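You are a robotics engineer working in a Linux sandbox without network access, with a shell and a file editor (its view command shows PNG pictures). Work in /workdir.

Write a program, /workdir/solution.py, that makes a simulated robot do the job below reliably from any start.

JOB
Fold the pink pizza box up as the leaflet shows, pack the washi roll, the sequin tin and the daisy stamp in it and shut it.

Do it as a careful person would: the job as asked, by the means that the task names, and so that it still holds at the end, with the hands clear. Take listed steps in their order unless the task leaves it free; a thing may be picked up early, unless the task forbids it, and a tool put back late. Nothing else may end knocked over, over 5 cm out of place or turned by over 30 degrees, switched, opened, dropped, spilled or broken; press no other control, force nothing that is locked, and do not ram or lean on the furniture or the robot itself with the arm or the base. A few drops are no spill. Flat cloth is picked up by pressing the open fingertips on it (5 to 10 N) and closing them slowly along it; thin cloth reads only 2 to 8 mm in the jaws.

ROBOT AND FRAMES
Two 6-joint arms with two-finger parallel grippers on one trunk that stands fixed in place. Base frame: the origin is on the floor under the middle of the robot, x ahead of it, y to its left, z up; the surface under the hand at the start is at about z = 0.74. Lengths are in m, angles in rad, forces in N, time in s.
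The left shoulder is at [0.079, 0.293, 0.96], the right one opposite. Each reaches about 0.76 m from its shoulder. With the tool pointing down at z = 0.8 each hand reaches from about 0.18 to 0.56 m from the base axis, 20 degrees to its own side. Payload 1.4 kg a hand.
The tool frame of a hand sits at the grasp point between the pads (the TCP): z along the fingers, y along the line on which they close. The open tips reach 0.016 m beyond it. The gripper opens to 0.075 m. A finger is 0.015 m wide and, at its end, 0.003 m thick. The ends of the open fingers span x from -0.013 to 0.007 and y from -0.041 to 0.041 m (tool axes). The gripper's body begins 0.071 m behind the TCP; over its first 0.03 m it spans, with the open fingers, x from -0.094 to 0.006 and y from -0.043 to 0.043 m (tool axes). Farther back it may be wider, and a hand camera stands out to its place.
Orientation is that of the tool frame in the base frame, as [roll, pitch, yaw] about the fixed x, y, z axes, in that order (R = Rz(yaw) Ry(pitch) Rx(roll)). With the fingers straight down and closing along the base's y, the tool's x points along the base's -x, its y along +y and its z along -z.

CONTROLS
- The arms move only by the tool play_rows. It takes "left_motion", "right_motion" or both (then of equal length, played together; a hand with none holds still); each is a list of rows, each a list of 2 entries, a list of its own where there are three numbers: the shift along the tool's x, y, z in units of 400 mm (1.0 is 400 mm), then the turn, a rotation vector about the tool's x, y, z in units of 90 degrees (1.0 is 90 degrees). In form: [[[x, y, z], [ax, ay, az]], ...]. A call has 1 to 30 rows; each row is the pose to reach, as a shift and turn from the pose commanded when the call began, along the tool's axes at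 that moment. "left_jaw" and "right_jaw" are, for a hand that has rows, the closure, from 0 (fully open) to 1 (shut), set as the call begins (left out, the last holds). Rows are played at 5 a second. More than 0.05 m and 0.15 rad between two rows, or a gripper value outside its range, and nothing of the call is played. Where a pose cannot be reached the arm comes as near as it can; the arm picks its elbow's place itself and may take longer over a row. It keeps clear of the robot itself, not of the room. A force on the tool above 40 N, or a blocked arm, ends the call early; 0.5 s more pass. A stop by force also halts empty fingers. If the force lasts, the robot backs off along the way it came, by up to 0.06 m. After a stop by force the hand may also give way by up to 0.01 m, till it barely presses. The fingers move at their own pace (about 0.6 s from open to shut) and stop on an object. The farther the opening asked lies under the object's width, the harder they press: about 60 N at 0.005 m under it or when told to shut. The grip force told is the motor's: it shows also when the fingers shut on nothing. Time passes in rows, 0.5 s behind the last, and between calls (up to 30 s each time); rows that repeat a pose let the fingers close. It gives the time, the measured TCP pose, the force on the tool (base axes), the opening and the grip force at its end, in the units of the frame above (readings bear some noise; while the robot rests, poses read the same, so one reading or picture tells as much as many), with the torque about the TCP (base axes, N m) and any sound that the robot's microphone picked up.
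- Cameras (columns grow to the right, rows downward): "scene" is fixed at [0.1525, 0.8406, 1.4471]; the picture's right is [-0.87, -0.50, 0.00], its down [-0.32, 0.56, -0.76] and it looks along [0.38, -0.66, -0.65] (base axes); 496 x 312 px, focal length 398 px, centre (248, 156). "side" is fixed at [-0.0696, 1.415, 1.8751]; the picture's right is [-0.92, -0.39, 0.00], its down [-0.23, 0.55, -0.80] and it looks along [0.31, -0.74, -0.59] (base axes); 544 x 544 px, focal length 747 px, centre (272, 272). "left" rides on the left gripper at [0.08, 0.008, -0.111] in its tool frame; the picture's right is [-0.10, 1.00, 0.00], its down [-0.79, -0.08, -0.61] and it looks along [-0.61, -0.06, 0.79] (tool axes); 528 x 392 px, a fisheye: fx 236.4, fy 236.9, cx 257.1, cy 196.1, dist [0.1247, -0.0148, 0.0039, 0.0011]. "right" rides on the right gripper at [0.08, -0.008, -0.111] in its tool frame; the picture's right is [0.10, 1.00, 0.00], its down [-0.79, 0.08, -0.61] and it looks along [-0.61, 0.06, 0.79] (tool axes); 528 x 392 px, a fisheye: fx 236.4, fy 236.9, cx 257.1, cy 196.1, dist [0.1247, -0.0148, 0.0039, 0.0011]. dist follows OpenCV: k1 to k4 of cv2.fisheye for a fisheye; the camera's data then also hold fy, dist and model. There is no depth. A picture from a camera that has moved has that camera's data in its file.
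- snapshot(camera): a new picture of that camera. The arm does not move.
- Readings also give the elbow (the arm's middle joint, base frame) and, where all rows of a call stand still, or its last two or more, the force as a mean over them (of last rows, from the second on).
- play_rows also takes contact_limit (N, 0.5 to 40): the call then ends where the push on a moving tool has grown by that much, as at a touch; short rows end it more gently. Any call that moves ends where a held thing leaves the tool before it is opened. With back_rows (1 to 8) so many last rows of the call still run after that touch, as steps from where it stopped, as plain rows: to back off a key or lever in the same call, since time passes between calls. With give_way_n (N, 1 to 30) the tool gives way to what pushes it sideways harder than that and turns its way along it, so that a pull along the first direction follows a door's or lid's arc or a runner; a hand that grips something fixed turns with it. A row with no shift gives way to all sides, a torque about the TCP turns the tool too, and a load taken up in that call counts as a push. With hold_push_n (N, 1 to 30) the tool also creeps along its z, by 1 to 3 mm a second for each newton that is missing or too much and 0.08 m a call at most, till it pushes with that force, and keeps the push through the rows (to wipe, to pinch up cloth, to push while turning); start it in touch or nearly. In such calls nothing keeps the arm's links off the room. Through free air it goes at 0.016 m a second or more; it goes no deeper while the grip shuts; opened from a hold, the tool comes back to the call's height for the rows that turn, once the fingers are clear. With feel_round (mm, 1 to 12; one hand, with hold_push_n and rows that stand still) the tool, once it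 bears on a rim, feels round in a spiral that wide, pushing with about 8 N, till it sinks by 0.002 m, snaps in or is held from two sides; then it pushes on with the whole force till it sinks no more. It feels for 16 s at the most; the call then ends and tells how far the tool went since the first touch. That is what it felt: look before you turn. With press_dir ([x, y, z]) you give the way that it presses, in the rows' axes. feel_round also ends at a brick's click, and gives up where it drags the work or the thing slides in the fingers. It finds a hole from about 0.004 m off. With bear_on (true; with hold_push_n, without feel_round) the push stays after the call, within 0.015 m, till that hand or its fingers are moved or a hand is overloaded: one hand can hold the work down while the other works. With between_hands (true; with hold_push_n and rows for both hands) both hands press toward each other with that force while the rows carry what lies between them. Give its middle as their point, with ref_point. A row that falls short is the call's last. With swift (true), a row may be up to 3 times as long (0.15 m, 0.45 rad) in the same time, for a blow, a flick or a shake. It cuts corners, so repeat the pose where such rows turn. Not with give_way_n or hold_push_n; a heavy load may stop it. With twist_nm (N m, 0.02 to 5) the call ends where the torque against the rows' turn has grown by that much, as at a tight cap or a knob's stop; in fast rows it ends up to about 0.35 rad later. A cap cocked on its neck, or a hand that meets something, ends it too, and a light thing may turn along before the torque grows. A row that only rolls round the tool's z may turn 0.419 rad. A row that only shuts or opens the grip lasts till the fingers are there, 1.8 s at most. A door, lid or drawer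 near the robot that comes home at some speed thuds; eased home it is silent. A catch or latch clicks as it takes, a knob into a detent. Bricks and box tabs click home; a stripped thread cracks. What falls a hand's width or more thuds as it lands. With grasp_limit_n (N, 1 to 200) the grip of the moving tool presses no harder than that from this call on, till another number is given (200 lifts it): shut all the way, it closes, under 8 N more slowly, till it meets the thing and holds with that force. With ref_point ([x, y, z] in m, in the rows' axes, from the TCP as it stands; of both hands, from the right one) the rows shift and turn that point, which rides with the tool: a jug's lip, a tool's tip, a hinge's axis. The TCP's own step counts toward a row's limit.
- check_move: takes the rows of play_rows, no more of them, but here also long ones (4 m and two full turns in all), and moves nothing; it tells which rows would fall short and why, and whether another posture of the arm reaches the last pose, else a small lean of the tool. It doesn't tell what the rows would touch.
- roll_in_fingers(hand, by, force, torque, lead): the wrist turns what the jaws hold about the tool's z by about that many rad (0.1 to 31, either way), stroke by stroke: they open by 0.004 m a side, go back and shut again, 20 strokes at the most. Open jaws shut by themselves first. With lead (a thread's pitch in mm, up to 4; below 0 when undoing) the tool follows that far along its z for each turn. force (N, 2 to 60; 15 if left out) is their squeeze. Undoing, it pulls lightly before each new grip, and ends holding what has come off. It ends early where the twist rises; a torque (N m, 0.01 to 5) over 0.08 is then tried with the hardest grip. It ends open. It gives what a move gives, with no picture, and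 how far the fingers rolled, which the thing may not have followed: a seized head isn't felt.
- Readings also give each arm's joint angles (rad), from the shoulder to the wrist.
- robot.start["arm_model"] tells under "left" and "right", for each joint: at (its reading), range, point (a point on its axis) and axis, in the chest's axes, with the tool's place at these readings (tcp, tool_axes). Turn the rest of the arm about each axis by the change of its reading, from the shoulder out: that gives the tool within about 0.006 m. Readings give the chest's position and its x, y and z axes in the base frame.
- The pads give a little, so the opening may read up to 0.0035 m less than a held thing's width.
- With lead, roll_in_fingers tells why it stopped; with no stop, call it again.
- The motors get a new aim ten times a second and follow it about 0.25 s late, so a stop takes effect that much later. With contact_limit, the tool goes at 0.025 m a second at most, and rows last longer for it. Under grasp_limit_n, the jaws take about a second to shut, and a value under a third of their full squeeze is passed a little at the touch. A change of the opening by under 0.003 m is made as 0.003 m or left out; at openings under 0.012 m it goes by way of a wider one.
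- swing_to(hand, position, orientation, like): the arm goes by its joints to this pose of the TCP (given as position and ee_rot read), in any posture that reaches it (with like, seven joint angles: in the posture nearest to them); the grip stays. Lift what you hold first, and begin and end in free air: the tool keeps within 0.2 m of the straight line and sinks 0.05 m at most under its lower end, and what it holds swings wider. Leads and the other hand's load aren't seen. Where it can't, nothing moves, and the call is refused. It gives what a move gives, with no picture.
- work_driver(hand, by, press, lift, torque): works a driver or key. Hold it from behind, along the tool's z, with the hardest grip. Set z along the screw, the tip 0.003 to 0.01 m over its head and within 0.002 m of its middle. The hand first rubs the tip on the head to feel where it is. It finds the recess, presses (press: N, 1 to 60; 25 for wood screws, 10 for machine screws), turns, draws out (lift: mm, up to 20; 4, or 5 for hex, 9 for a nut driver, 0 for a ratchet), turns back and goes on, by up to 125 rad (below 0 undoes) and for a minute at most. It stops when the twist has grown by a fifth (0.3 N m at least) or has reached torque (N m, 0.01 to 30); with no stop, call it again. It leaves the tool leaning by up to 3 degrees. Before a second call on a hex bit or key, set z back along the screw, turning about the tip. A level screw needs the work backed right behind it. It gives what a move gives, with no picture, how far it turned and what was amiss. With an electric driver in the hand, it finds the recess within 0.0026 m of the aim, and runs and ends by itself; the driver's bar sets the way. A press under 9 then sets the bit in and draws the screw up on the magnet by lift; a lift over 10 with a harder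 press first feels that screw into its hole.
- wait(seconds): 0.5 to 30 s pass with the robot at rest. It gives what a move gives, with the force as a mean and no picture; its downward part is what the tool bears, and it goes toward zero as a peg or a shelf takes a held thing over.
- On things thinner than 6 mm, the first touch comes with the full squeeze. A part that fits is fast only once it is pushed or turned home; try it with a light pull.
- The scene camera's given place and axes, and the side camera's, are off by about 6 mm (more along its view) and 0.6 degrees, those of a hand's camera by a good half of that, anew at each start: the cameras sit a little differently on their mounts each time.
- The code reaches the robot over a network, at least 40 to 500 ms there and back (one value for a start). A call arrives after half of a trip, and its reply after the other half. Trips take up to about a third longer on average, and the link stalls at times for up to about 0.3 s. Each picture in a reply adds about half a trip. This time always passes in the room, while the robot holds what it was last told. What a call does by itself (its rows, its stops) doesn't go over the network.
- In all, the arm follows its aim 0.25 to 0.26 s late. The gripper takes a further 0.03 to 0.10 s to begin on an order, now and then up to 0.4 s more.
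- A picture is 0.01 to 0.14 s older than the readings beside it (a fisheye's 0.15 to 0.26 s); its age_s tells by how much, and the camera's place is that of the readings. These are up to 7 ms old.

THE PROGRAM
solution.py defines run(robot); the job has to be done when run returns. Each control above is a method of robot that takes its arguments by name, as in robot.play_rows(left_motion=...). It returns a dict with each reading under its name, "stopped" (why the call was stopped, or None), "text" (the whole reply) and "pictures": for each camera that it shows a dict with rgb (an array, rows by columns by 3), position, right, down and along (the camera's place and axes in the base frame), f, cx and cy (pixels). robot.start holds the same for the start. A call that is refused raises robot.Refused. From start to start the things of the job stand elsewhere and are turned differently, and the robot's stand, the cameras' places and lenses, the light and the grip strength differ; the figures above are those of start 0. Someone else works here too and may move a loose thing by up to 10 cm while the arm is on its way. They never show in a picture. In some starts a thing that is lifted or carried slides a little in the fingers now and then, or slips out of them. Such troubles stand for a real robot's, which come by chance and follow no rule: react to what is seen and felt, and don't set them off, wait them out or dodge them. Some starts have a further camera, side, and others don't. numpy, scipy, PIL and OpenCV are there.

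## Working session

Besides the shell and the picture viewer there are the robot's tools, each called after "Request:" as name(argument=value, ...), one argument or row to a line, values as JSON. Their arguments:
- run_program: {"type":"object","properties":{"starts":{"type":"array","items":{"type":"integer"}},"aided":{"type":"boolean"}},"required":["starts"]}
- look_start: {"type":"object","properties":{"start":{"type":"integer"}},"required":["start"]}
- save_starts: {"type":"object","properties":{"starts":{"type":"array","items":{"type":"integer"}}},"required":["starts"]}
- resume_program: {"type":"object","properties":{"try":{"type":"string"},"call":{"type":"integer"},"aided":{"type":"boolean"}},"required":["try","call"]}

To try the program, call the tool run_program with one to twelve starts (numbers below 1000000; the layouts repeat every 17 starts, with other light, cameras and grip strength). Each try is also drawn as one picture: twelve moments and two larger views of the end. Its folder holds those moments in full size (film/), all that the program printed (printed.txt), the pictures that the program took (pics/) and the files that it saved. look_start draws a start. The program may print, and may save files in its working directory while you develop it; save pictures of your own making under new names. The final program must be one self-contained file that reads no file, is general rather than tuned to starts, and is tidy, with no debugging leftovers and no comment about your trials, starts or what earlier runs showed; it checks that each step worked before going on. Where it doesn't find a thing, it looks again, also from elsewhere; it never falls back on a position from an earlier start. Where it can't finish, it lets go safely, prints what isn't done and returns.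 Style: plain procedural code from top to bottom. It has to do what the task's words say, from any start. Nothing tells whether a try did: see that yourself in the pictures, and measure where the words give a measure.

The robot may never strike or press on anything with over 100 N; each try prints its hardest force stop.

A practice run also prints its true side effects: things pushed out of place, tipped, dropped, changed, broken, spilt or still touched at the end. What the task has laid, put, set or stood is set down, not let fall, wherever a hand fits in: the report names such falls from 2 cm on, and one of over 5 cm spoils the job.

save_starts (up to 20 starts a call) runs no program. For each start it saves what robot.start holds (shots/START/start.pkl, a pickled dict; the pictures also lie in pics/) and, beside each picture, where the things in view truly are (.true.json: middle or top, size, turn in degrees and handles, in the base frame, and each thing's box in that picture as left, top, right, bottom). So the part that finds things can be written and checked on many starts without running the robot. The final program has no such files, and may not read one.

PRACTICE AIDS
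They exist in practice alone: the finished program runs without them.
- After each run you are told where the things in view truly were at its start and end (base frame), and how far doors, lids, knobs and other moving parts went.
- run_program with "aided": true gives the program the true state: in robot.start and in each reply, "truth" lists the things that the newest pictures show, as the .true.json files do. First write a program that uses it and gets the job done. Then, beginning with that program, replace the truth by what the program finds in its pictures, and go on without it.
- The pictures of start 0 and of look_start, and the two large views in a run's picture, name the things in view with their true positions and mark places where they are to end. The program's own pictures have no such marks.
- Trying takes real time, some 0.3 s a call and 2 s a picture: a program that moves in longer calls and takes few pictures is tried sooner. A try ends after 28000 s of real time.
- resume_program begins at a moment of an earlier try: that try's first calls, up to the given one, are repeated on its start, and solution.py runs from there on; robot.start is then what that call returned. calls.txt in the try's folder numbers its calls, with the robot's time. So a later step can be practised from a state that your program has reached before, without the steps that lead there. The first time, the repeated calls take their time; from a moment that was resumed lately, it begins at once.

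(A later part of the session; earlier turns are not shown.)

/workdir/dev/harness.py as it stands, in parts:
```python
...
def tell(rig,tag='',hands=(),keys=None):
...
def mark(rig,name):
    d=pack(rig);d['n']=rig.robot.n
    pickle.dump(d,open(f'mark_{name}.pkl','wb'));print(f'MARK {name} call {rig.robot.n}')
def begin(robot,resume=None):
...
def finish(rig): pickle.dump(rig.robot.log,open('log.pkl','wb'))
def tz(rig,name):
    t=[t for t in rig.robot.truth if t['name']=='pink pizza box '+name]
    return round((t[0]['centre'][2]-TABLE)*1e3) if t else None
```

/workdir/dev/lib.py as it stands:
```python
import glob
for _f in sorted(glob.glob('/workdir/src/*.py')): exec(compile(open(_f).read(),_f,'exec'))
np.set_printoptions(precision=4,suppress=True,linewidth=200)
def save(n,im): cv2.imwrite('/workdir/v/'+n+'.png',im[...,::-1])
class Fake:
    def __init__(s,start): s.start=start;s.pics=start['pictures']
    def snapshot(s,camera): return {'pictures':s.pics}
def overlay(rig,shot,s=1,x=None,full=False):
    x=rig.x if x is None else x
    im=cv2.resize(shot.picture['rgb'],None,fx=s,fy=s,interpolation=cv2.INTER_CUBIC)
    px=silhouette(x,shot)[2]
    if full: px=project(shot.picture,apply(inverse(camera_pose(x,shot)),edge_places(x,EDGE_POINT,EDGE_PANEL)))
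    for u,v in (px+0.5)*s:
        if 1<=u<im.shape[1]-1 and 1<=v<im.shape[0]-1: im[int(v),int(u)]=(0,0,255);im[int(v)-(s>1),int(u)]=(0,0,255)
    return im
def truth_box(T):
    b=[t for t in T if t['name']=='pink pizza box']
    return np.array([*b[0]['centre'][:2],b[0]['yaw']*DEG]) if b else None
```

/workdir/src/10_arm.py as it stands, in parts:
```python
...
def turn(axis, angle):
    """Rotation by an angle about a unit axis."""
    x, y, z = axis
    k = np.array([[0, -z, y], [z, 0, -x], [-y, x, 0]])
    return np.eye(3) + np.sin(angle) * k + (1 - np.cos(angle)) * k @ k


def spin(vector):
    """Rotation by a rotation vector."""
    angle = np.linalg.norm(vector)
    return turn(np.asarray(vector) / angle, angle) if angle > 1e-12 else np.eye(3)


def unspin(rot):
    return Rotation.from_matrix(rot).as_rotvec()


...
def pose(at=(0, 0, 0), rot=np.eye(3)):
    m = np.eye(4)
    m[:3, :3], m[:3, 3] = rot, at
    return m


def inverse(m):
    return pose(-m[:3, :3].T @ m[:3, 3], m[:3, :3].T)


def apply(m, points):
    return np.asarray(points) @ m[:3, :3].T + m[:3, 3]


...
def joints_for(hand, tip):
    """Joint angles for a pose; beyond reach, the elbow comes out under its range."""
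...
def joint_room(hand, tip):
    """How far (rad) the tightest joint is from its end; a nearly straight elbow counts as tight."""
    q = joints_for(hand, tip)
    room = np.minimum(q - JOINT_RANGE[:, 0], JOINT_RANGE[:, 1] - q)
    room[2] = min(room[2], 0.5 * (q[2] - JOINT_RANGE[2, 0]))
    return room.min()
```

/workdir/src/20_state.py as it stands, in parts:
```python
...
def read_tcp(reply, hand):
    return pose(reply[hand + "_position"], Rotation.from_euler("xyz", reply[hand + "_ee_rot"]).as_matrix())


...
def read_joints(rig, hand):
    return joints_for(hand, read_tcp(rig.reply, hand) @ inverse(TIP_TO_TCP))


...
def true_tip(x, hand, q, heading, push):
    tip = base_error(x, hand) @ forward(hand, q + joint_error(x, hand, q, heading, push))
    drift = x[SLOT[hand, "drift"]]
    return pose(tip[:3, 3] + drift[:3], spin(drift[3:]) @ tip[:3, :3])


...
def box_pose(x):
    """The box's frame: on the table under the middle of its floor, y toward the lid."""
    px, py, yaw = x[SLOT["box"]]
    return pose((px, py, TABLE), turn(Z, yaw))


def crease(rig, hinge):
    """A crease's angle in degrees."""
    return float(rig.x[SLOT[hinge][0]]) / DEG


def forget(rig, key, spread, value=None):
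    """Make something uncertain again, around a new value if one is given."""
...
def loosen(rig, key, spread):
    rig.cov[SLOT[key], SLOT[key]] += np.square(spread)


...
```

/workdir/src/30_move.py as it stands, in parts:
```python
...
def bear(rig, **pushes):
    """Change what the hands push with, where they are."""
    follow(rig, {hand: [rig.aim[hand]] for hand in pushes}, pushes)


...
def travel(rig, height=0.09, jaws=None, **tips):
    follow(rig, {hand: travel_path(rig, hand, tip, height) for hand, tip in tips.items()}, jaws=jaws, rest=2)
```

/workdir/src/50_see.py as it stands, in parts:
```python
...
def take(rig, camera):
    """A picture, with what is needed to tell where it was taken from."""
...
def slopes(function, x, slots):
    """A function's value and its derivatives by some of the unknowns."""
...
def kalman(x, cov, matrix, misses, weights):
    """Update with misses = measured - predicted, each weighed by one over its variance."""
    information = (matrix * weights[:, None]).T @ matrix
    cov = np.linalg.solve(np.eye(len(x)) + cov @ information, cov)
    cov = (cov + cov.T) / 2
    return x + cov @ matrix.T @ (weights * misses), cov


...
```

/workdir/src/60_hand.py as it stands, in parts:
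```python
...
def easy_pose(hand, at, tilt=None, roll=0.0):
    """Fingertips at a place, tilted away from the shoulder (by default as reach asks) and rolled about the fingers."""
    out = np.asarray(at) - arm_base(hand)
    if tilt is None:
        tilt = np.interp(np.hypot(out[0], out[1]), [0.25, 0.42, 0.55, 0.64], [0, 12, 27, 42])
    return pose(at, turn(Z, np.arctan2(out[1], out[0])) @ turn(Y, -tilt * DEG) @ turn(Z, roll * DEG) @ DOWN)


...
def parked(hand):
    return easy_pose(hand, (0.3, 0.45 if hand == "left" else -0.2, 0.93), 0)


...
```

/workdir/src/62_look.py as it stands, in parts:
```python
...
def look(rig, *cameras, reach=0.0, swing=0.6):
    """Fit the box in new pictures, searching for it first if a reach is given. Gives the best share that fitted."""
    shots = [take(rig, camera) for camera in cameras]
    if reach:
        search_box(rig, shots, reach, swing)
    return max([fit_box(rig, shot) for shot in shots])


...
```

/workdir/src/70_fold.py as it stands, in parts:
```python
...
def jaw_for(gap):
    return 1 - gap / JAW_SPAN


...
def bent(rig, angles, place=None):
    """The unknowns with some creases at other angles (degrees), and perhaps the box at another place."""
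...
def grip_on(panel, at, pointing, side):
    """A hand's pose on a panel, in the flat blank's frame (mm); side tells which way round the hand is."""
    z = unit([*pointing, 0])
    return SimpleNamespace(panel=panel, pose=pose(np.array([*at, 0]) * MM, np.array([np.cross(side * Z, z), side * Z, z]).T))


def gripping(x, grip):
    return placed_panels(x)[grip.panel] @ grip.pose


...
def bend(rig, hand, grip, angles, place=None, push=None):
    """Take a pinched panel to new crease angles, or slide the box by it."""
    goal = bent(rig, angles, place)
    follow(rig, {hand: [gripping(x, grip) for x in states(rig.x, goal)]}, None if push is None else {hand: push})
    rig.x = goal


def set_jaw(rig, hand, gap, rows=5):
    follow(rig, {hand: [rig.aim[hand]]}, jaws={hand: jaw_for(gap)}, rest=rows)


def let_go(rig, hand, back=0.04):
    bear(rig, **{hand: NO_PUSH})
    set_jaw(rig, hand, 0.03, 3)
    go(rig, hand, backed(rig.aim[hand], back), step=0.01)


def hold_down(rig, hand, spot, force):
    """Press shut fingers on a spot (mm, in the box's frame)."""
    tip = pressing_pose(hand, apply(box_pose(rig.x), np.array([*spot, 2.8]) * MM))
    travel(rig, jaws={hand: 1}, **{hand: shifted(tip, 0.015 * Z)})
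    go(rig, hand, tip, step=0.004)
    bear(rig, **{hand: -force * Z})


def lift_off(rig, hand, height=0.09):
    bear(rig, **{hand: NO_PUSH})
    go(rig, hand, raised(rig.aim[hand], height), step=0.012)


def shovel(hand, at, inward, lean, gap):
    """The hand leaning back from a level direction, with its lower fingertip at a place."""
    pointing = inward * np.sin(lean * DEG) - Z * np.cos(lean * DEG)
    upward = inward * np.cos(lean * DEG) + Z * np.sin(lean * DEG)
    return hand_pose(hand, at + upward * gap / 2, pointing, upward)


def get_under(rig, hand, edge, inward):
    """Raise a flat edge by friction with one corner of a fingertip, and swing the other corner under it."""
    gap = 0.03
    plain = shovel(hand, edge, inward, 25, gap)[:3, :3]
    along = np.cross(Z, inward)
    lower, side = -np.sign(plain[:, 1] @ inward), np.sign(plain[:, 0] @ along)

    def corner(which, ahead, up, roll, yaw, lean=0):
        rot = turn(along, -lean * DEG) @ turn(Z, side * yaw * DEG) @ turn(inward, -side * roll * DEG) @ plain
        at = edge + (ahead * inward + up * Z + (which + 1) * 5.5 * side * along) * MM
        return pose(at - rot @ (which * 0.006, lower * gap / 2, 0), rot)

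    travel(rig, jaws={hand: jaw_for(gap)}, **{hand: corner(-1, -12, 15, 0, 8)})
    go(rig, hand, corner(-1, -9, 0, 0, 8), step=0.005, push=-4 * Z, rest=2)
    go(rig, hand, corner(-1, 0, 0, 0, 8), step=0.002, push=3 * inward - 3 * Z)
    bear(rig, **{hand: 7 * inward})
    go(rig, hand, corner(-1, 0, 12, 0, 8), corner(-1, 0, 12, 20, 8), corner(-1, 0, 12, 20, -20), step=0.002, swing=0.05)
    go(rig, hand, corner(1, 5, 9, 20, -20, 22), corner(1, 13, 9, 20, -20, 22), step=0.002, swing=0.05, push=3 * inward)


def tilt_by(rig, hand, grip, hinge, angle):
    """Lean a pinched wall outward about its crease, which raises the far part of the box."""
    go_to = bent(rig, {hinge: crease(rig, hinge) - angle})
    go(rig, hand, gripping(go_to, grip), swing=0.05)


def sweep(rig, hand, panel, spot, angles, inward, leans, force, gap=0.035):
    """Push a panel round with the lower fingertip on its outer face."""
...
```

Request:
resume_program(
  try="020_start14",
  call=71,
  aided=true,
)

```text
start 14: the program ran to its end; ended at 683 s after 213 calls; force stops 0; side effects: swap box right side is still touched; picture: runs/023_start14/film.png
truly, at the start (base frame, m): pink pizza box middle [0.46, 0.279, 0.741], turned -160.0 degrees; washi roll middle [0.593, -0.082, 0.752], turned 99.0 degrees; pink pizza box inside top [0.461, 0.277, 0.743], turned -160.0 degrees; sequin tin middle [0.518, -0.07, 0.752], turned 111.0 degrees; daisy stamp middle [0.45, -0.101, 0.753], turned 91.0 degrees; pink pizza box right back ear middle [0.398, 0.157, 0.741], turned to 0.0 degrees (shut 90.0, open 0.0); pink pizza box right side middle [0.366, 0.244, 0.741], turned to -0.0 degrees (shut 90.0, open 0.0); goods tray middle [0.52, -0.082, 0.746], turned 99.0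 degrees; pink pizza box right lid wing middle [0.439, 0.075, 0.741], turned to 0.0 degrees (shut 90.0, open 0.0); pink pizza box right front ear middle [0.333, 0.333, 0.741], turned to -0.0 degrees (shut 90.0, open 0.0); pink pizza box back wall middle [0.492, 0.191, 0.741], turned to -0.0 degrees (shut 90.0, open 0.0); pink pizza box lid flap middle [0.551, 0.03, 0.741], turned to 0.0 degrees (shut 90.0, open 0.0); pink pizza box lid middle [0.522, 0.108, 0.741], turned to 0.0 degrees (shut 90.0, open 0.0); pink pizza box front wall middle [0.428, 0.366, 0.741], turned to -0.0 degrees (shut 90.0, open 0.0); pink pizza box wall top middle [0.419, 0.392, 0.741], turned to -0.0 degrees (shut 90.0, open 0.0); pink pizza box inner wall middle [0.41, 0.417, 0.741], turned to 0.0 degrees (shut 90.0, open 0.0)
truly, at the end (base frame, m): pink pizza box middle [0.354, 0.2, 0.742], turned -93.0 degrees; washi roll middle [0.593, -0.082, 0.752], turned 99.0 degrees; pink pizza box inside top [0.355, 0.2, 0.743], turned -93.0 degrees; sequin tin middle [0.518, -0.07, 0.752], turned 111.0 degrees; daisy stamp middle [0.45, -0.101, 0.753], turned 91.0 degrees; pink pizza box right side middle [0.349, 0.099, 0.741], turned to 0.0 degrees (shut 90.0, open 0.0); pink pizza box left side middle [0.359, 0.3, 0.742], turned to 1.1 degrees (shut 90.0, open 0.0); pink pizza box right back ear middle [0.441, 0.095, 0.742], turned to 0.8 degrees (shut 90.0, open 0.0); pink pizza box left front ear middle [0.264, 0.305, 0.742], turned to -0.0 degrees (shut 90.0, open 0.0); pink pizza box right front ear middle [0.254, 0.104, 0.742], turned to 0.5 degrees (shut 90.0, open 0.0); pink pizza box left back ear middle [0.451, 0.296, 0.742], turned to 0.2 degrees (shut 90.0, open 0.0); pink pizza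 box back wall middle [0.447, 0.195, 0.742], turned to 0.1 degrees (shut 90.0, open 0.0); pink pizza box front wall middle [0.261, 0.205, 0.742], turned to 0.8 degrees (shut 90.0, open 0.0); pink pizza box wall top middle [0.233, 0.206, 0.742], turned to -0.0 degrees (shut 90.0, open 0.0); pink pizza box inner wall middle [0.206, 0.207, 0.743], turned to -0.0 degrees (shut 90.0, open 0.0); pink pizza box right lid wing middle [0.533, 0.101, 0.742], turned to 1.4 degrees (shut 90.0, open 0.0)
truly, parts that move: pink pizza box right back ear turns from 90 (shut) to 0 (open) degrees: 0 at the start, 0 to 0.8 on the way, 0.8 at the end; pink pizza box right side turns from 90 (shut) to 0 (open) degrees: -0 at the start, -0 to 11.1 on the way, 0 at the end; pink pizza box right lid wing turns from 90 (shut) to 0 (open) degrees: 0 at the start, 0 to 1.6 on the way, 1.4 at the end; pink pizza box right front ear turns from 90 (shut) to 0 (open) degrees: -0 at the start, -0 to 0.5 on the way, 0.5 at the end; pink pizza box back wall turns from 90 (shut) to 0 (open) degrees: -0 at the start, -0 to 3.1 on the way, 0.1 at the end; pink pizza box lid flap turns from 90 (shut) to 0 (open) degrees: 0 at the start, 0 to 0 on the way, 0 at the end; pink pizza box lid turns from 90 (shut) to 0 (open) degrees: 0 at the start, 0 to 0 on the way, 0 at the end; pink pizza box front wall turns from 90 (shut) to 0 (open) degrees: -0 at the start, -0 to 1.3 on the way, 0.8 at the end
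[74 158s] hold  box 357,208,-95 est+3+1+1 |r at 93,2,-0.3 err 2.4,-5.8,-5.4 F [ 1 -2 28]
(15, 10, 15, 14, 20, 0) ['12/14/30', '14/15/32', '14/16/30', '13/15/29', '13/16/31']
(15, 10, 15, 14, 20, 1) ['14/14/30', '15/16/24', '15/16/30', '14/15/32', '15/15/28']
(25, 10, 15, 14, 20, 1) ['16/18/30', '16/17/31', '15/17/32', '15/17/30', '14/16/32']
(8, 10, 15, 14, 20, 1) ['14/14/31', '15/14/25', '13/13/31', '13/13/32', '14/14/29']
(15, 7, 15, 14, 20, 1) ['15/15/31', '15/16/29', '15/15/30', '15/15/29', '14/15/30']
(15, 10, 15, 20, 20, 1) ['19/20/36', '20/22/37', '20/21/37', '20/21/36', '20/20/36']
[284 683s]  Ls=1 Rw=1 box 354,200,-93 est+3+1+0
```

```bash
cd /workdir; python - <<'E'
s=open('src/70_fold.py').read()
i=s.index('def get_under');j=s.index('def tilt_by')
s=s[:i]+'''def felt(rig, hand, point, height):
    """Learn from a touch that a point of the hand is at a known height."""
    arm = read_joints(rig, hand), rig.heading[hand], rig.push[hand]
    slots = np.concatenate([SLOT[hand, name] for name in ARM_ERRORS])
    expected, matrix = slopes(lambda x: apply(true_tip(x, hand, *arm), point)[2:], rig.x, slots)
    loosen(rig, (hand, "drift"), [0, 0, 0.003, 0, 0, 0])
    rig.x, rig.cov = kalman(rig.x, rig.cov, matrix, height - expected, np.array([0.0005 ** -2]))


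def get_under(rig, hand, edge, inward):
    """Raise a flat edge by friction with one corner of a fingertip, and swing the other corner under it."""
    gap = 0.03
    plain = shovel(hand, edge, inward, 20, gap)[:3, :3]
    along = np.cross(Z, inward)
    corner = np.array([-0.006, -np.sign(plain[:, 1] @ inward) * gap / 2, 0])
    side = np.sign(plain[:, 0] @ along)

    def placed(ahead, up, roll, yaw, lean=0):
        rot = turn(along, -lean * DEG) @ turn(Z, side * yaw * DEG) @ turn(inward, -side * roll * DEG) @ plain
        return pose(edge + (ahead * inward + up * Z) * MM - rot @ corner, rot)

    travel(rig, jaws={hand: jaw_for(gap)}, **{hand: placed(-14, 14, 0, 15)})
    go(rig, hand, placed(-12, 0, 0, 15), step=0.005, push=-4 * Z, rest=2)
    felt(rig, hand, corner, TABLE + 0.001)
    go(rig, hand, placed(0, 0, 0, 15), step=0.003, push=9 * inward - 3 * Z)
    go(rig, hand, placed(0, 15, 20, 15), step=0.003, swing=0.06, push=9 * inward)
    go(rig, hand, placed(0, 15, 20, -20), swing=0.06)
    go(rig, hand, placed(5, 15, 20, -20, 30), placed(10, 15, 20, -20, 30), step=0.002, swing=0.06, push=3 * inward)


'''+s[j:]
open('src/70_fold.py','w').write(s)
E
cat > solution.py <<'E'
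import sys; sys.path.insert(0,'/workdir/dev')
from harness import *
def run(robot):
    rig=begin(robot,('020_start14','placed'))
    try: work(rig)
    finally: finish(rig)
def work(rig):
    B=box_pose(rig.x);bx=B[:3,0];by=B[:3,1]
    P=lambda x,y,z:apply(B,np.array([x,y,z])*MM)
    hold_down(rig,'right',(95,5),22);tell(rig,'hold',['right'])
    get_under(rig,'left',P(-124.8,5,0),bx);tell(rig,'under',['left'])
    grip=max([grip_on('left side',(-108,0),(1,0),s) for s in (1,-1)],key=lambda g:joint_room('left',gripping(bent(rig,{'left side':35}),g)))
    rig.x=bent(rig,{'left side':35})
    go(rig,'left',gripping(rig.x,grip),swing=0.05,step=0.004,push=NO_PUSH);tell(rig,'pose',['left'])
    lift_off(rig,'right');travel(rig,right=parked('right'));tell(rig,'off',['left'])
    set_jaw(rig,'left',0);tell(rig,'pinch',['left']);print(rig.reply['left_finger_gap'],rig.reply['left_gripper_force'])
    for a in (90,130,143):
        bend(rig,'left',grip,{'left side':a},push=-3*Z);tell(rig,f'bend {a}',['left'])
    take(rig,'scene')
    rig.robot.wait(seconds=10)
    bend(rig,'left',grip,{'left side':84},push=-8*Z);tell(rig,f'back',['left'])
    mark(rig,'left_up')
    for t in (8,12,16,20):
        tilt_by(rig,'left',grip,'left side',t);tell(rig,f'tilt {t} {tz(rig,"right side")}',['left'])
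    take(rig,'scene')
E
```

```text
(no output)
```

Request:
resume_program(
  try="020_start14",
  call=71,
  aided=true,
)

```text
start 14: the program ran to its end; ended at 216 s after 25 calls; force stops 0; side effects: swap box left side is still touched; picture: runs/024_start14/film.png
truly, at the start (base frame, m): pink pizza box middle [0.46, 0.279, 0.741], turned -160.0 degrees; washi roll middle [0.593, -0.082, 0.752], turned 99.0 degrees; pink pizza box inside top [0.461, 0.277, 0.743], turned -160.0 degrees; sequin tin middle [0.518, -0.07, 0.752], turned 111.0 degrees; daisy stamp middle [0.45, -0.101, 0.753], turned 91.0 degrees; pink pizza box right back ear middle [0.398, 0.157, 0.741], turned to 0.0 degrees (shut 90.0, open 0.0); pink pizza box right side middle [0.366, 0.244, 0.741], turned to -0.0 degrees (shut 90.0, open 0.0); goods tray middle [0.52, -0.082, 0.746], turned 99.0 degrees; pink pizza box right lid wing middle [0.439, 0.075, 0.741], turned to 0.0 degrees (shut 90.0, open 0.0); pink pizza box right front ear middle [0.333, 0.333, 0.741], turned to -0.0 degrees (shut 90.0, open 0.0); pink pizza box back wall middle [0.492, 0.191, 0.741], turned to -0.0 degrees (shut 90.0, open 0.0); pink pizza box lid flap middle [0.551, 0.03, 0.741], turned to 0.0 degrees (shut 90.0, open 0.0); pink pizza box lid middle [0.522, 0.108, 0.741], turned to 0.0 degrees (shut 90.0, open 0.0); pink pizza box front wall middle [0.428, 0.366, 0.741], turned to -0.0 degrees (shut 90.0, open 0.0); pink pizza box wall top middle [0.419, 0.392, 0.741], turned to -0.0 degrees (shut 90.0, open 0.0); pink pizza box inner wall middle [0.41, 0.417, 0.741], turned to 0.0 degrees (shut 90.0, open 0.0)
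truly, at the end (base frame, m): pink pizza box middle [0.351, 0.213, 0.742], turned -94.0 degrees; washi roll middle [0.593, -0.082, 0.752], turned 99.0 degrees; pink pizza box inside top [0.353, 0.213, 0.743], turned -94.0 degrees; sequin tin middle [0.518, -0.07, 0.752], turned 111.0 degrees; daisy stamp middle [0.45, -0.101, 0.753], turned 91.0 degrees; pink pizza box left side middle [0.358, 0.3, 0.763], turned to 64.3 degrees (shut 90.0, open 0.0); pink pizza box left back ear middle [0.45, 0.293, 0.763], turned to -1.0 degrees (shut 90.0, open 0.0); pink pizza box left front ear middle [0.263, 0.308, 0.763], turned to -1.0 degrees (shut 90.0, open 0.0); pink pizza box back wall middle [0.444, 0.206, 0.742], turned to 0.1 degrees (shut 90.0, open 0.0); pink pizza box front wall middle [0.258, 0.22, 0.742], turned to 0.0 degrees (shut 90.0, open 0.0); pink pizza box wall top middle [0.231, 0.222, 0.742], turned to -0.0 degrees (shut 90.0, open 0.0); pink pizza box inner wall middle [0.204, 0.224, 0.742], turned to -0.0 degrees (shut 90.0, open 0.0); pink pizza box left lid wing middle [0.542, 0.289, 0.742], turned to 0.0 degrees (shut 90.0, open 0.0); pink pizza box right side middle [0.343, 0.113, 0.742], turned to 1.2 degrees (shut 90.0, open 0.0); pink pizza box lid middle [0.532, 0.199, 0.742], turned to -0.1 degrees (shut 90.0, open 0.0); pink pizza box right back ear middle [0.436, 0.106, 0.742], turned to 0.4 degrees (shut 90.0, open 0.0)
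truly, parts that move: pink pizza box right back ear turns from 90 (shut) to 0 (open) degrees: 0 at the start, 0 to 0.4 on the way, 0.4 at the end; pink pizza box right side turns from 90 (shut) to 0 (open) degrees: -0 at the start, -0 to 8 on the way, 1.2 at the end; pink pizza box right lid wing turns from 90 (shut) to 0 (open) degrees: 0 at the start, 0 to 1.1 on the way, 1.1 at the end; pink pizza box right front ear turns from 90 (shut) to 0 (open) degrees: -0 at the start, -0 to 0.9 on the way, 0.9 at the end; pink pizza box back wall turns from 90 (shut) to 0 (open) degrees: -0 at the start, -0 to 2.3 on the way, 0.1 at the end; pink pizza box lid flap turns from 90 (shut) to 0 (open) degrees: 0 at the start, 0 to 0 on the way, 0 at the end; pink pizza box lid turns from 90 (shut) to 0 (open) degrees: 0 at the start, -0.1 to 0.4 on the way, -0.1 at the end; pink pizza box front wall turns from 90 (shut) to 0 (open) degrees: -0 at the start, -0 to 0.9 on the way, 0 at the end
[74 158s] hold  box 357,208,-95 est+3+1+1 |r at 91,3,3.4 err 1.0,-4.6,-1.7 F [ 1 -2 27]
[80 174s] under Ls=2 Rs=8 bw=2 Rw=1 box 357,207,-95 tilt 8 est+3+2+1 |l at -99,1,24.9 err 3.8,-1.6,-0.4 F [-4  1 -3]
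[81 177s] pose Ls=2 Rs=3 Rw=1 box 357,207,-95 tilt 3 est+3+2+1 |l at -103,3,18.1 err -0.4,3.4,-1.4 F [ 3 -3  2]
[84 186s] off Ls=2 Rs=2 box 356,206,-94 tilt 3 est+4+3-0 |l at -103,1,18.0 err -0.3,1.1,-1.5 F [ 1 -2  2]
[85 188s] pinch Ls=32 Rs=1 box 353,201,-94 est+7+8-0 |l at -99,-1,23.5 err 3.7,-1.4,4.0 F [ 2 -4  3]
0.002 58.8
[86 191s] bend 90 Ls=87 Rs=1 box 351,197,-95 est+9+12+1 |l at -68,-2,37.4 err 8.1,-2.2,4.5 F [0 4 4]
[87 194s] bend 130 Ls=130 Rs=1 box 354,202,-96 est+6+7+2 |l at -51,1,30.9 err 5.3,1.2,5.4 F [ 0 -3  7]
[88 196s] bend 143 Ls=141 Rs=1 Lfe=-6 Lbe=-6 box 354,202,-96 est+6+7+2 |l at -46,2,27.1 err 5.3,1.7,6.8 F [-1 -3 11]
[91 210s] back Ls=84 Rs=1 Lfe=-1 Lbe=-1 box 351,213,-94 est+9-4-0 |l at -83,-3,37.5 err -3.4,-3.2,4.8 F [-1 -5 13]
MARK left_up call 91
[92 212s] tilt 8 2 Ls=76 Rs=1 Lfe=-1 Lbe=-1 box 351,213,-94 est+9-4-0 |l at -88,-3,36.6 err -3.7,-2.9,4.6 F [-1 -6 14]
[93 213s] tilt 12 2 Ls=72 Rs=1 Lfe=-1 Lbe=-1 box 351,213,-94 est+9-4-0 |l at -90,-3,36.4 err -3.8,-3.0,5.0 F [-1 -5 13]
[94 214s] tilt 16 2 Ls=68 Rs=1 Lfe=-1 Lbe=-1 box 351,213,-94 est+9-4-0 |l at -92,-3,35.4 err -3.8,-2.9,4.8 F [ 0 -6 14]
[95 215s] tilt 20 2 Ls=64 Rs=1 Lfe=-1 Lbe=-1 box 351,213,-94 est+9-4-0 |l at -94,-3,34.6 err -4.0,-2.8,4.9 F [-1 -3 14]
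```

```bash
cd /workdir; cat > solution.py <<'E'
import sys; sys.path.insert(0,'/workdir/dev')
from harness import *
def run(robot):
    rig=begin(robot,('024_start14','left_up'))
    try: work(rig)
    finally: finish(rig)
def work(rig):
    loosen(rig,'box',[.008,.008,.04]);forget(rig,'left side',3*DEG)
    travel(rig,jaws={'right':0},right=easy_pose('right',apply(box_pose(rig.x),(0.13,0,0.09)),30))
    print(look(rig,'right'));tell(rig,'seen',['left'])
    B=box_pose(rig.x);bx=B[:3,0];by=B[:3,1]
    P=lambda x,y,z:apply(B,np.array([x,y,z])*MM)
    bear(rig,left=-18*Z)
    get_under(rig,'right',P(124.8,0,0),-bx);tell(rig,'under',['left','right'])
    go(rig,'right',shovel('right',P(110,0,8),-bx,55,0.03),swing=0.05,step=0.004,push=NO_PUSH);tell(rig,'flat',['right'])
    let_go(rig,'left');tell(rig,'let go')
    hold_down(rig,'left',(-25,0),16);tell(rig,'held',['left'])
    rig.x=bent(rig,{'right side':15})
    for a,l,F in ((60,(55,50),4),(100,(50,45),4),(130,(45,40),4.5),(145,(40,40),7)):
        sweep(rig,'right','right side',(112,0),{'right side':a},-bx,l,F,0.03);tell(rig,f'sweep {a}',['right'])
    take(rig,'scene')
    rig.robot.wait(seconds=10)
    sweep(rig,'right','right side',(112,0),{'right side':65},-bx,(40,40),0,0.03);tell(rig,f'back',['right'])
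    lift_off(rig,'right');lift_off(rig,'left')
    rig.x=bent(rig,{'right side':82,'left side':82});loosen(rig,'box',[.008,.008,.04])
    for h in ('left side','right side'): forget(rig,h,4*DEG)
    print(look(rig,'left','right','scene'));tell(rig,'seen');print(crease(rig,'left side'),crease(rig,'right side'))
    mark(rig,'sides')
E
```

```text
(no output)
```

Request:
resume_program(
  try="024_start14",
  call=91,
  aided=true,
)

```text
start 14: the program crashed; ended at 227 s after 7 calls; force stops 0; side effects: swap box right side is still touched; swap box left side is still touched; picture: runs/025_start14/film.png
truly, at the start (base frame, m): pink pizza box middle [0.46, 0.279, 0.741], turned -160.0 degrees; washi roll middle [0.593, -0.082, 0.752], turned 99.0 degrees; pink pizza box inside top [0.461, 0.277, 0.743], turned -160.0 degrees; sequin tin middle [0.518, -0.07, 0.752], turned 111.0 degrees; daisy stamp middle [0.45, -0.101, 0.753], turned 91.0 degrees; pink pizza box right back ear middle [0.398, 0.157, 0.741], turned to 0.0 degrees (shut 90.0, open 0.0); pink pizza box right side middle [0.366, 0.244, 0.741], turned to -0.0 degrees (shut 90.0, open 0.0); goods tray middle [0.52, -0.082, 0.746], turned 99.0 degrees; pink pizza box right lid wing middle [0.439, 0.075, 0.741], turned to 0.0 degrees (shut 90.0, open 0.0); pink pizza box right front ear middle [0.333, 0.333, 0.741], turned to -0.0 degrees (shut 90.0, open 0.0); pink pizza box back wall middle [0.492, 0.191, 0.741], turned to -0.0 degrees (shut 90.0, open 0.0); pink pizza box lid flap middle [0.551, 0.03, 0.741], turned to 0.0 degrees (shut 90.0, open 0.0); pink pizza box lid middle [0.522, 0.108, 0.741], turned to 0.0 degrees (shut 90.0, open 0.0); pink pizza box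 front wall middle [0.428, 0.366, 0.741], turned to -0.0 degrees (shut 90.0, open 0.0); pink pizza box wall top middle [0.419, 0.392, 0.741], turned to -0.0 degrees (shut 90.0, open 0.0); pink pizza box inner wall middle [0.41, 0.417, 0.741], turned to 0.0 degrees (shut 90.0, open 0.0)
truly, at the end (base frame, m): pink pizza box middle [0.351, 0.214, 0.746], turned -95.0 degrees; washi roll middle [0.593, -0.082, 0.752], turned 99.0 degrees; pink pizza box inside top [0.353, 0.214, 0.748], turned -95.0 degrees; sequin tin middle [0.518, -0.07, 0.752], turned 111.0 degrees; daisy stamp middle [0.45, -0.101, 0.753], turned 91.0 degrees; pink pizza box left side middle [0.357, 0.293, 0.766], turned to 87.9 degrees (shut 90.0, open 0.0); pink pizza box right side middle [0.343, 0.114, 0.753], turned to 0.7 degrees (shut 90.0, open 0.0); pink pizza box right front ear middle [0.248, 0.122, 0.754], turned to 0.9 degrees (shut 90.0, open 0.0); pink pizza box left back ear middle [0.45, 0.285, 0.765], turned to -1.0 degrees (shut 90.0, open 0.0); pink pizza box left front ear middle [0.263, 0.301, 0.765], turned to -1.0 degrees (shut 90.0, open 0.0); pink pizza box right back ear middle [0.435, 0.107, 0.753], turned to 0.4 degrees (shut 90.0, open 0.0); pink pizza box back wall middle [0.444, 0.207, 0.747], turned to 1.5 degrees (shut 90.0, open 0.0); pink pizza box front wall middle [0.258, 0.222, 0.747], turned to 0.8 degrees (shut 90.0, open 0.0); pink pizza box wall top middle [0.231, 0.224, 0.747], turned to -0.0 degrees (shut 90.0, open 0.0); pink pizza box inner wall middle [0.204, 0.226, 0.748], turned to -0.0 degrees (shut 90.0, open 0.0); pink pizza box left lid wing middle [0.542, 0.289, 0.743], turned to 0.1 degrees (shut 90.0, open 0.0)
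truly, parts that move: pink pizza box right back ear turns from 90 (shut) to 0 (open) degrees: 0 at the start, 0 to 0.4 on the way, 0.4 at the end; pink pizza box right side turns from 90 (shut) to 0 (open) degrees: -0 at the start, -0 to 8 on the way, 0.7 at the end; pink pizza box right lid wing turns from 90 (shut) to 0 (open) degrees: 0 at the start, 0 to 1.1 on the way, 1.1 at the end; pink pizza box right front ear turns from 90 (shut) to 0 (open) degrees: -0 at the start, -0 to 0.9 on the way, 0.9 at the end; pink pizza box back wall turns from 90 (shut) to 0 (open) degrees: -0 at the start, -0 to 2.3 on the way, 1.5 at the end; pink pizza box lid flap turns from 90 (shut) to 0 (open) degrees: 0 at the start, 0 to 0 on the way, 0 at the end; pink pizza box lid turns from 90 (shut) to 0 (open) degrees: 0 at the start, -0.1 to 0.4 on the way, -0.1 at the end; pink pizza box front wall turns from 90 (shut) to 0 (open) degrees: -0 at the start, -0 to 0.9 on the way, 0.8 at the end
0.6335616438356164
[93 214s] seen Ls=84 Rs=1 Lfe=-1 Lbe=-1 box 351,213,-94 est+3+2+0 |l at -77,4,37.5 err -3.4,-3.4,4.8 F [ 1 -6 13]
Traceback (most recent call last):
  File "solution.py", line 5, in run
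    try: work(rig)
         ~~~~^^^^^
  File "solution.py", line 14, in work
    get_under(rig,'right',P(124.8,0,0),-bx);tell(rig,'under',['left','right'])
    ~~~~~~~~~^^^^^^^^^^^^^^^^^^^^^^^^^^^^^^
  File "/workdir/src/70_fold.py", line 108, in get_under
    go(rig, hand, placed(0, 15, 20, 15), step=0.003, swing=0.06, push=9 * inward)
    ~~^^^^^^^^^^^^^^^^^^^^^^^^^^^^^^^^^^^^^^^^^^^^^^^^^^^^^^^^^^^^^^^^^^^^^^^^^^^
  File "/workdir/src/30_move.py", line 75, in go
    follow(rig, {hand: through([rig.aim[hand], *poses], step, swing)},
    ~~~~~~^^^^^^^^^^^^^^^^^^^^^^^^^^^^^^^^^^^^^^^^^^^^^^^^^^^^^^^^^^^^
  File "/workdir/src/30_move.py", line 70, in follow
    play(rig, orders, jaws, **options)
    ~~~~^^^^^^^^^^^^^^^^^^^^^^^^^^^^^^
  File "/workdir/src/30_move.py", line 42, in play
    raise Trouble(f"a move ended early: {cause}")
lib.Trouble: a move ended early: stopped in row 7 (right hand): the arm was blocked; the commanded pose is now the measured one
```

```bash
cd /workdir/dev; cat > lg.py <<'E'
from lib import *
import pickle,sys,glob
L=pickle.load(open(glob.glob(f'/workdir/runs/{sys.argv[1]}*')[0]+'/log.pkl','rb'));h=sys.argv[2]
lo,hi=(int(a) for a in sys.argv[3:5]) if len(sys.argv)>3 else (0,9999)
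for e in L:
    if e['name']!='play_rows' or h+'_motion' not in e['kw'] or not lo<=e['n']<=hi: continue
    rows=e['kw'][h+'_motion'];o=e['rig']['ordered'][h]@pose(np.array(rows[-1][0])*0.4,spin(np.array(rows[-1][1])*np.pi/2));m=read_tcp(e['r'],h)
    print(e['n'],len(rows),'off',((o[:3,3]-m[:3,3])*1e3).round(),'rot',(unspin(o[:3,:3]@m[:3,:3].T)/DEG).round(),'dq',((joints_for(h,o@inverse(TIP_TO_TCP))-joints_for(h,m@inverse(TIP_TO_TCP)))/DEG).round(),'q',(joints_for(h,m@inverse(TIP_TO_TCP))/DEG).round(),'F',e['r'][h+'_wrist_force'],e['r']['stopped'] or '')
E
python lg.py 025 right; python lg.py 023 left 75 82;  python lg.py 023 right 70 80
```

```text
92 15 off [ 4.  7. -1.] rot [ 1. -1.  0.] dq [ 0.  1. -1. -1.  0. -0.] q [53. 33. 97. 21. 89. -0.] F [-3.0, -4.0, 1.2] 
95 18 off [ -4.  -3. -10.] rot [-0.  1. -1.] dq [-0.  1.  1. -1. -1.  1.] q [45. 54. 76. 38. 73. 35.] F [0.9, 0.2, 1.1] 
96 5 off [ -4.  -4. -25.] rot [-2.  0. -0.] dq [ 0.  3.  0. -2.  1.  0.] q [46. 55. 77. 37. 73. 35.] F [-4.8, -5.4, 8.2] 
97 5 off [ 5. 48.  6.] rot [ 9. -3.  1.] dq [ 2.  1. -2. -9. -3.  2.] q [47. 58. 72. 38. 73. 37.] F [-4.4, -14.9, 4.3] 
98 7 off [10. 64. 56.] rot [15. -7.  4.] dq [  2.  -3.  -1. -12.  -4.   1.] q [52. 43. 98. 12. 86. 37.] F [0.2, -0.7, 0.0] stopped in row 7 (right hand): the arm was blocked; the commanded pose is now the measured one
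75 9 off [ 2.  1. -5.] rot [-1. -0.  0.] dq [-0.  1. -0. -1. -1. -1.] q [ -9.  43. 100.  49.  78. -27.] F [-2.9, -1.5, 1.8] 
76 4 off [ -2.  -4. -21.] rot [-0.  0. -0.] dq [ 1.  3.  1. -4. -0.  0.] q [ -9.  44. 100.  48.  78. -26.] F [-2.8, 1.1, 9.9] 
77 6 off [ -6. -50.   6.] rot [-11.   1.   1.] dq [  3.  -0.   1.   0. -11.   2.] q [ -7.  43. 101.  47.  76. -24.] F [3.0, 13.0, 1.7] 
78 6 off [ -4. -51.  20.] rot [-11.   2.   2.] dq [  3.  -1.  -0.   3. -12.   2.] q [ -7.  42. 100.  50.  76. -24.] F [-0.6, 12.1, -1.7] 
79 18 off [-19. -50.  10.] rot [-12.   3.  -1.] dq [  3.  -1.   1.   3. -10.   4.] q [-11.  23. 132.   8.  76.   5.] F [2.4, 13.6, -1.8] 
80 16 off [ -2. -10.  11.] rot [-3.  0.  0.] dq [ 1. -1.  1.  1. -3.  1.] q [-25.  40. 118.  26.  41.  -3.] F [1.2, 5.2, -2.4] 
81 9 off [-1.  2. -3.] rot [ 1.  1. -1.] dq [ 0.  1. -1.  1.  1. -1.] q [-13.  42. 100.  48.  76. -16.] F [-3.4, -1.0, 1.6] 
82 6 off [-3. -3. -6.] rot [-1.  1. -1.] dq [ 0.  1.  0. -0. -1. -1.] q [-10.  38. 108.  42.  76. -27.] F [0.5, 0.9, 1.2] 
72 9 off [ -0.  -4. -12.] rot [-1.  0. -0.] dq [-0.  1.  0. -1.  0.  0.] q [55. 53. 75. 29. 89. -0.] F [0.8, 0.9, 1.7] 
73 5 off [ -1.  -6. -16.] rot [-1.  1. -0.] dq [-0.  1.  1. -1. -0. -0.] q [55. 54. 76. 28. 89. -0.] F [-0.5, 0.9, 3.2] 
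74 10 off [-58. -87. -90.] rot [-17.  12.  -0.] dq [-0.  9.  5.  6.  0.  0.] q [55. 55. 76. 28. 89. -0.] F [-1.9, -1.2, 28.0] 
```

```bash
cd /workdir; cp solution.py /tmp/s25.py; cat > solution.py <<'E'
import sys; sys.path.insert(0,'/workdir/dev')
from harness import *
def run(robot):
    rig=begin(robot,('024_start14','left_up'))
    try: work(rig)
    finally: finish(rig)
def work(rig):
    rig.x[SLOT['box']]=truth_box(rig.robot.truth)+[.003,.002,0]
    B=box_pose(rig.x);bx=B[:3,0];by=B[:3,1]
    P=lambda x,y,z:apply(B,np.array([x,y,z])*MM)
    bear(rig,left=-25*Z+4*bx)
    h='right'
    travel(rig,jaws={h:0.6},right=shovel(h,P(135,0,12),-bx,20,0.03))
    go(rig,h,shovel(h,P(135,0,0),-bx,20,0.03),push=-4*Z,step=.004)
    go(rig,h,shovel(h,P(125,0,0),-bx,20,0.03),push=-3*Z-7*bx,step=.003)
    for F in np.arange(8,16,0.7):
        try: bear(rig,right=-3*Z-F*bx)
        except Trouble as e: print(F,e,rig.reply['text']);break
        o=rig.ordered[h];m=read_tcp(rig.reply,h)
        print(F,((o[:3,3]-m[:3,3])*1e3).round(),((joints_for(h,o@inverse(TIP_TO_TCP))-joints_for(h,m@inverse(TIP_TO_TCP)))/DEG).round(1),rig.reply['right_wrist_force'])
E
```

```text
(no output)
```

Request:
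resume_program(
  try="024_start14",
  call=91,
  aided=true,
)

```text
start 14: the program ran to its end; ended at 233 s after 16 calls; force stops 0; side effects: swap box right side is still touched; swap box left side is still touched; picture: runs/026_start14/film.png
truly, at the start (base frame, m): pink pizza box middle [0.46, 0.279, 0.741], turned -160.0 degrees; washi roll middle [0.593, -0.082, 0.752], turned 99.0 degrees; pink pizza box inside top [0.461, 0.277, 0.743], turned -160.0 degrees; sequin tin middle [0.518, -0.07, 0.752], turned 111.0 degrees; daisy stamp middle [0.45, -0.101, 0.753], turned 91.0 degrees; pink pizza box right back ear middle [0.398, 0.157, 0.741], turned to 0.0 degrees (shut 90.0, open 0.0); pink pizza box right side middle [0.366, 0.244, 0.741], turned to -0.0 degrees (shut 90.0, open 0.0); goods tray middle [0.52, -0.082, 0.746], turned 99.0 degrees; pink pizza box right lid wing middle [0.439, 0.075, 0.741], turned to 0.0 degrees (shut 90.0, open 0.0); pink pizza box right front ear middle [0.333, 0.333, 0.741], turned to -0.0 degrees (shut 90.0, open 0.0); pink pizza box back wall middle [0.492, 0.191, 0.741], turned to -0.0 degrees (shut 90.0, open 0.0); pink pizza box lid flap middle [0.551, 0.03, 0.741], turned to 0.0 degrees (shut 90.0, open 0.0); pink pizza box lid middle [0.522, 0.108, 0.741], turned to 0.0 degrees (shut 90.0, open 0.0); pink pizza box front wall middle [0.428, 0.366, 0.741], turned to -0.0 degrees (shut 90.0, open 0.0); pink pizza box wall top middle [0.419, 0.392, 0.741], turned to -0.0 degrees (shut 90.0, open 0.0); pink pizza box inner wall middle [0.41, 0.417, 0.741], turned to 0.0 degrees (shut 90.0, open 0.0)
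truly, at the end (base frame, m): pink pizza box middle [0.352, 0.213, 0.742], turned -94.0 degrees; washi roll middle [0.593, -0.082, 0.752], turned 99.0 degrees; pink pizza box inside top [0.353, 0.213, 0.743], turned -94.0 degrees; sequin tin middle [0.518, -0.07, 0.752], turned 111.0 degrees; daisy stamp middle [0.45, -0.101, 0.753], turned 91.0 degrees; pink pizza box right side middle [0.344, 0.113, 0.742], turned to 0.8 degrees (shut 90.0, open 0.0); pink pizza box left side middle [0.357, 0.292, 0.765], turned to 84.3 degrees (shut 90.0, open 0.0); pink pizza box left back ear middle [0.45, 0.285, 0.765], turned to -1.0 degrees (shut 90.0, open 0.0); pink pizza box right front ear middle [0.25, 0.12, 0.743], turned to 0.9 degrees (shut 90.0, open 0.0); pink pizza box right back ear middle [0.437, 0.106, 0.742], turned to 0.4 degrees (shut 90.0, open 0.0); pink pizza box left front ear middle [0.263, 0.299, 0.765], turned to -1.0 degrees (shut 90.0, open 0.0); pink pizza box back wall middle [0.445, 0.206, 0.742], turned to 0.3 degrees (shut 90.0, open 0.0); pink pizza box front wall middle [0.258, 0.22, 0.742], turned to 0.0 degrees (shut 90.0, open 0.0); pink pizza box wall top middle [0.231, 0.222, 0.742], turned to -0.0 degrees (shut 90.0, open 0.0); pink pizza box inner wall middle [0.204, 0.224, 0.742], turned to -0.0 degrees (shut 90.0, open 0.0); pink pizza box left lid wing middle [0.542, 0.289, 0.742], turned to 0.0 degrees (shut 90.0, open 0.0)
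truly, parts that move: pink pizza box right back ear turns from 90 (shut) to 0 (open) degrees: 0 at the start, 0 to 0.4 on the way, 0.4 at the end; pink pizza box right side turns from 90 (shut) to 0 (open) degrees: -0 at the start, -0 to 1.2 on the way, 0.8 at the end; pink pizza box right lid wing turns from 90 (shut) to 0 (open) degrees: 0 at the start, 0 to 1.1 on the way, 1 at the end; pink pizza box right front ear turns from 90 (shut) to 0 (open) degrees: -0 at the start, -0 to 0.9 on the way, 0.9 at the end; pink pizza box back wall turns from 90 (shut) to 0 (open) degrees: -0 at the start, -0 to 0.3 on the way, 0.3 at the end; pink pizza box lid flap turns from 90 (shut) to 0 (open) degrees: 0 at the start, 0 to 0 on the way, 0 at the end; pink pizza box lid turns from 90 (shut) to 0 (open) degrees: 0 at the start, -0.1 to 0 on the way, -0.1 at the end; pink pizza box front wall turns from 90 (shut) to 0 (open) degrees: -0 at the start, -0 to -0 on the way, 0 at the end
8.0 [ 6. 41.  6.] [ 1.8  1.6 -1.8 -7.9 -2.3  2.2] [-5.0, -11.4, 5.5]
8.7 [ 7. 45.  9.] [ 2.   1.5 -2.1 -8.5 -2.6  2.2] [-3.6, -13.0, 5.7]
9.399999999999999 [ 7. 49. 12.] [ 2.1  1.4 -2.2 -9.3 -3.1  2.4] [-4.6, -14.3, 5.9]
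10.099999999999998 [ 8. 53. 15.] [ 2.2  1.4 -2.5 -9.9 -3.5  2.5] [-2.6, -11.7, 6.3]
10.799999999999997 [ 8. 57. 18.] [  2.3   1.3  -2.5 -10.8  -3.9   2.8] [-4.5, -14.9, 5.9]
11.499999999999996 [ 9. 61. 21.] [  2.4   1.2  -2.6 -11.5  -4.3   2.8] [-4.4, -15.9, 5.7]
12.199999999999996 [ 9. 65. 24.] [  2.5   1.2  -2.9 -12.2  -4.7   3. ] [-2.4, -14.9, 4.7]
12.899999999999995 [10. 69. 28.] [  2.7   1.   -2.9 -13.1  -5.1   3.2] [-4.5, -17.5, 4.1]
13.599999999999994 [10. 73. 31.] [  2.8   1.   -3.1 -13.6  -5.5   3.4] [-4.4, -18.7, 5.8]
14.299999999999994 [10. 76. 34.] [  2.9   0.9  -3.2 -14.4  -5.9   3.5] [-4.5, -18.8, 5.2]
14.999999999999993 [10. 80. 38.] [  3.    0.8  -3.3 -15.2  -6.3   3.6] [-4.7, -19.1, 5.4]
15.699999999999992 [10. 84. 41.] [  3.1   0.6  -3.4 -16.   -6.7   3.8] [-5.3, -19.8, 5.5]
```

```bash
cd /workdir/dev; tail -5 ../runs/025_start14/calls.txt | cut -c1-600; ls ../runs/025_start14/film; python - <<'E'
from lib import *
import pickle
L=pickle.load(open('/workdir/runs/025_start14/log.pkl','rb'))
for e in L[-3:]:
    r=e['r'];print({k:v for k,v in r.items() if k.startswith('right') or k in('time',)}, [k for k in r if not k.startswith(('left','right'))])
e=L[-1];print(e['rig']['aim']['right'][:3,3],(read_tcp(e['r'],'right')@inverse(TIP_TO_TCP))[:3,3])
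print(np.round(np.array(e['kw']['right_motion']).reshape(-1,6)*[400,400,400,90,90,90],1))
E
```

```text
94 216.8 s play_rows
95 221.2 s play_rows
96 222.9 s play_rows
97 224.6 s play_rows
98 227.3 s play_rows
00_151s.png
01_161s.png
02_161s.png
03_170s.png
04_179s.png
05_179s.png
06_191s.png
07_191s.png
08_207s.png
09_221s.png
10_221s.png
11_227s.png
{'time': 222.9, 'right_position': [0.3324, 0.0829, 0.7612], 'right_ee_rot': [2.801, -0.016, -2.929], 'right_wrist_force': [-4.8, -5.4, 8.2], 'right_mean force': [-3.24, -4.17, 8.09], 'right_wrist_torque': [-0.05, -0.12, 0.01], 'right_finger_gap': 0.0295, 'right_gripper_force': 0.0, 'right_joint angles': [0.799, 0.965, 0.0, 1.34, 0.654, 1.281, 0.614], 'right_elbow': [0.2251, -0.1301, 1.1099], "right joints allow a turn about the tool's z of": [1.396, -2.793]} ['stopped', 'time', 'chest position', 'chest axes', 'truth', 'pictures']
{'time': 224.6, 'right_position': [0.3353, 0.1028, 0.7631], 'right_ee_rot': [2.786, 0.002, -2.927], 'right_wrist_force': [-4.4, -14.9, 4.3], 'right_wrist_torque': [-0.17, -0.07, -0.03], 'right_finger_gap': 0.0302, 'right_gripper_force': 3.8, 'right_joint angles': [0.822, 1.004, 0.0, 1.26, 0.667, 1.281, 0.639], 'right_elbow': [0.225, -0.1222, 1.1018], "right joints allow a turn about the tool's z of": [1.396, -2.793]} ['stopped', 'time', 'chest position', 'chest axes', 'truth', 'pictures']
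{'time': 227.3, 'right_position': [0.3277, 0.1011, 0.773], 'right_ee_rot': [2.791, 0.34, -2.925], 'right_wrist_force': [0.2, -0.7, 0.0], 'right_wrist_torque': [0.05, -0.01, 0.0], 'right_finger_gap': 0.0297, 'right_gripper_force': 0.9, 'right_joint angles': [0.904, 0.754, 0.0, 1.703, 0.204, 1.504, 0.644], 'right_elbow': [0.1839, -0.1422, 1.153], "right joints allow a turn about the tool's z of": [1.396, -2.793]} ['stopped', 'time', 'chest position', 'chest axes', 'stops so far', 'stopped in row 7 (right hand)', 'truth', 'pictures']
[0.3353 0.1031 0.7578] [0.3314 0.1075 0.7588]
[[ -7.1  17.8 -20.6  -2.3  -5.4  -2.3]
 [ -6.7  22.6 -25.5  -2.9  -8.6  -3.6]
 [ -6.4  27.5 -30.3  -3.5 -11.7  -4.8]
 [ -6.2  32.4 -35.1  -4.1 -15.   -6.1]
 [ -6.   36.9 -39.9  -4.7 -18.3  -7.9]
 [ -5.9  41.  -44.8  -5.1 -21.7 -10.2]
 [ -5.9  41.  -44.8  -5.1 -21.7 -10.2]]
```

```bash
cd /workdir; cat > solution.py <<'E'
import sys; sys.path.insert(0,'/workdir/dev')
from harness import *
def run(robot):
    rig=begin(robot,('024_start14','left_up'))
    try: work(rig)
    finally: finish(rig)
def work(rig):
    h='right'
    bear(rig,left=-20*Z)
    for F,up,roll,rest,sw in ((9,15,20,1,.06),(7,15,20,1,.06),(9,15,20,0,.06),(9,15,0,1,.06),(9,15,20,1,.02),(9,6,20,1,.06),(11,15,0,1,.06),(8,15,20,3,.06)):
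        rig.x[SLOT['box']]=truth_box(rig.robot.truth)+[.003,.002,0]
        B=box_pose(rig.x);inward=-B[:3,0];edge=apply(B,(0.1248,0,0));hand=h
        gap = 0.03
        plain = shovel(hand, edge, inward, 20, gap)[:3, :3]
        along = np.cross(Z, inward)
        corner = np.array([-0.006, -np.sign(plain[:, 1] @ inward) * gap / 2, 0])
        side = np.sign(plain[:, 0] @ along)
        def placed(ahead, up, roll, yaw, lean=0):
            rot = turn(along, -lean * DEG) @ turn(Z, side * yaw * DEG) @ turn(inward, -side * roll * DEG) @ plain
            return pose(edge + (ahead * inward + up * Z) * MM - rot @ corner, rot)
        travel(rig,0.02, jaws={hand: jaw_for(gap)}, **{hand: placed(-14, 14, 0, 15)})
        go(rig, hand, placed(-12, 0, 0, 15), step=0.005, push=-4 * Z, rest=2)
        felt(rig, hand, corner, TABLE + 0.001)
        go(rig, hand, placed(0, 0, 0, 15), step=0.003, push=F * inward - 3 * Z)
        t=rig.robot.t
        try:
            go(rig, hand, placed(0, up, roll, 15), step=0.003, swing=sw, push=F * inward,rest=rest)
            o=rig.ordered[h];m=read_tcp(rig.reply,h)
            print(F,up,roll,rest,sw,'ok',round(rig.robot.t-t,1),((o[:3,3]-m[:3,3])*1e3).round(),((joints_for(h,o@inverse(TIP_TO_TCP))-joints_for(h,m@inverse(TIP_TO_TCP)))/DEG).round(1),tz(rig,'right side'))
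        except Trouble as e: print(F,up,roll,rest,sw,round(rig.robot.t-t,1),str(e)[:70])
        go(rig,hand,placed(-25,15,0,0),push=NO_PUSH)
E
```

```text
(no output)
```

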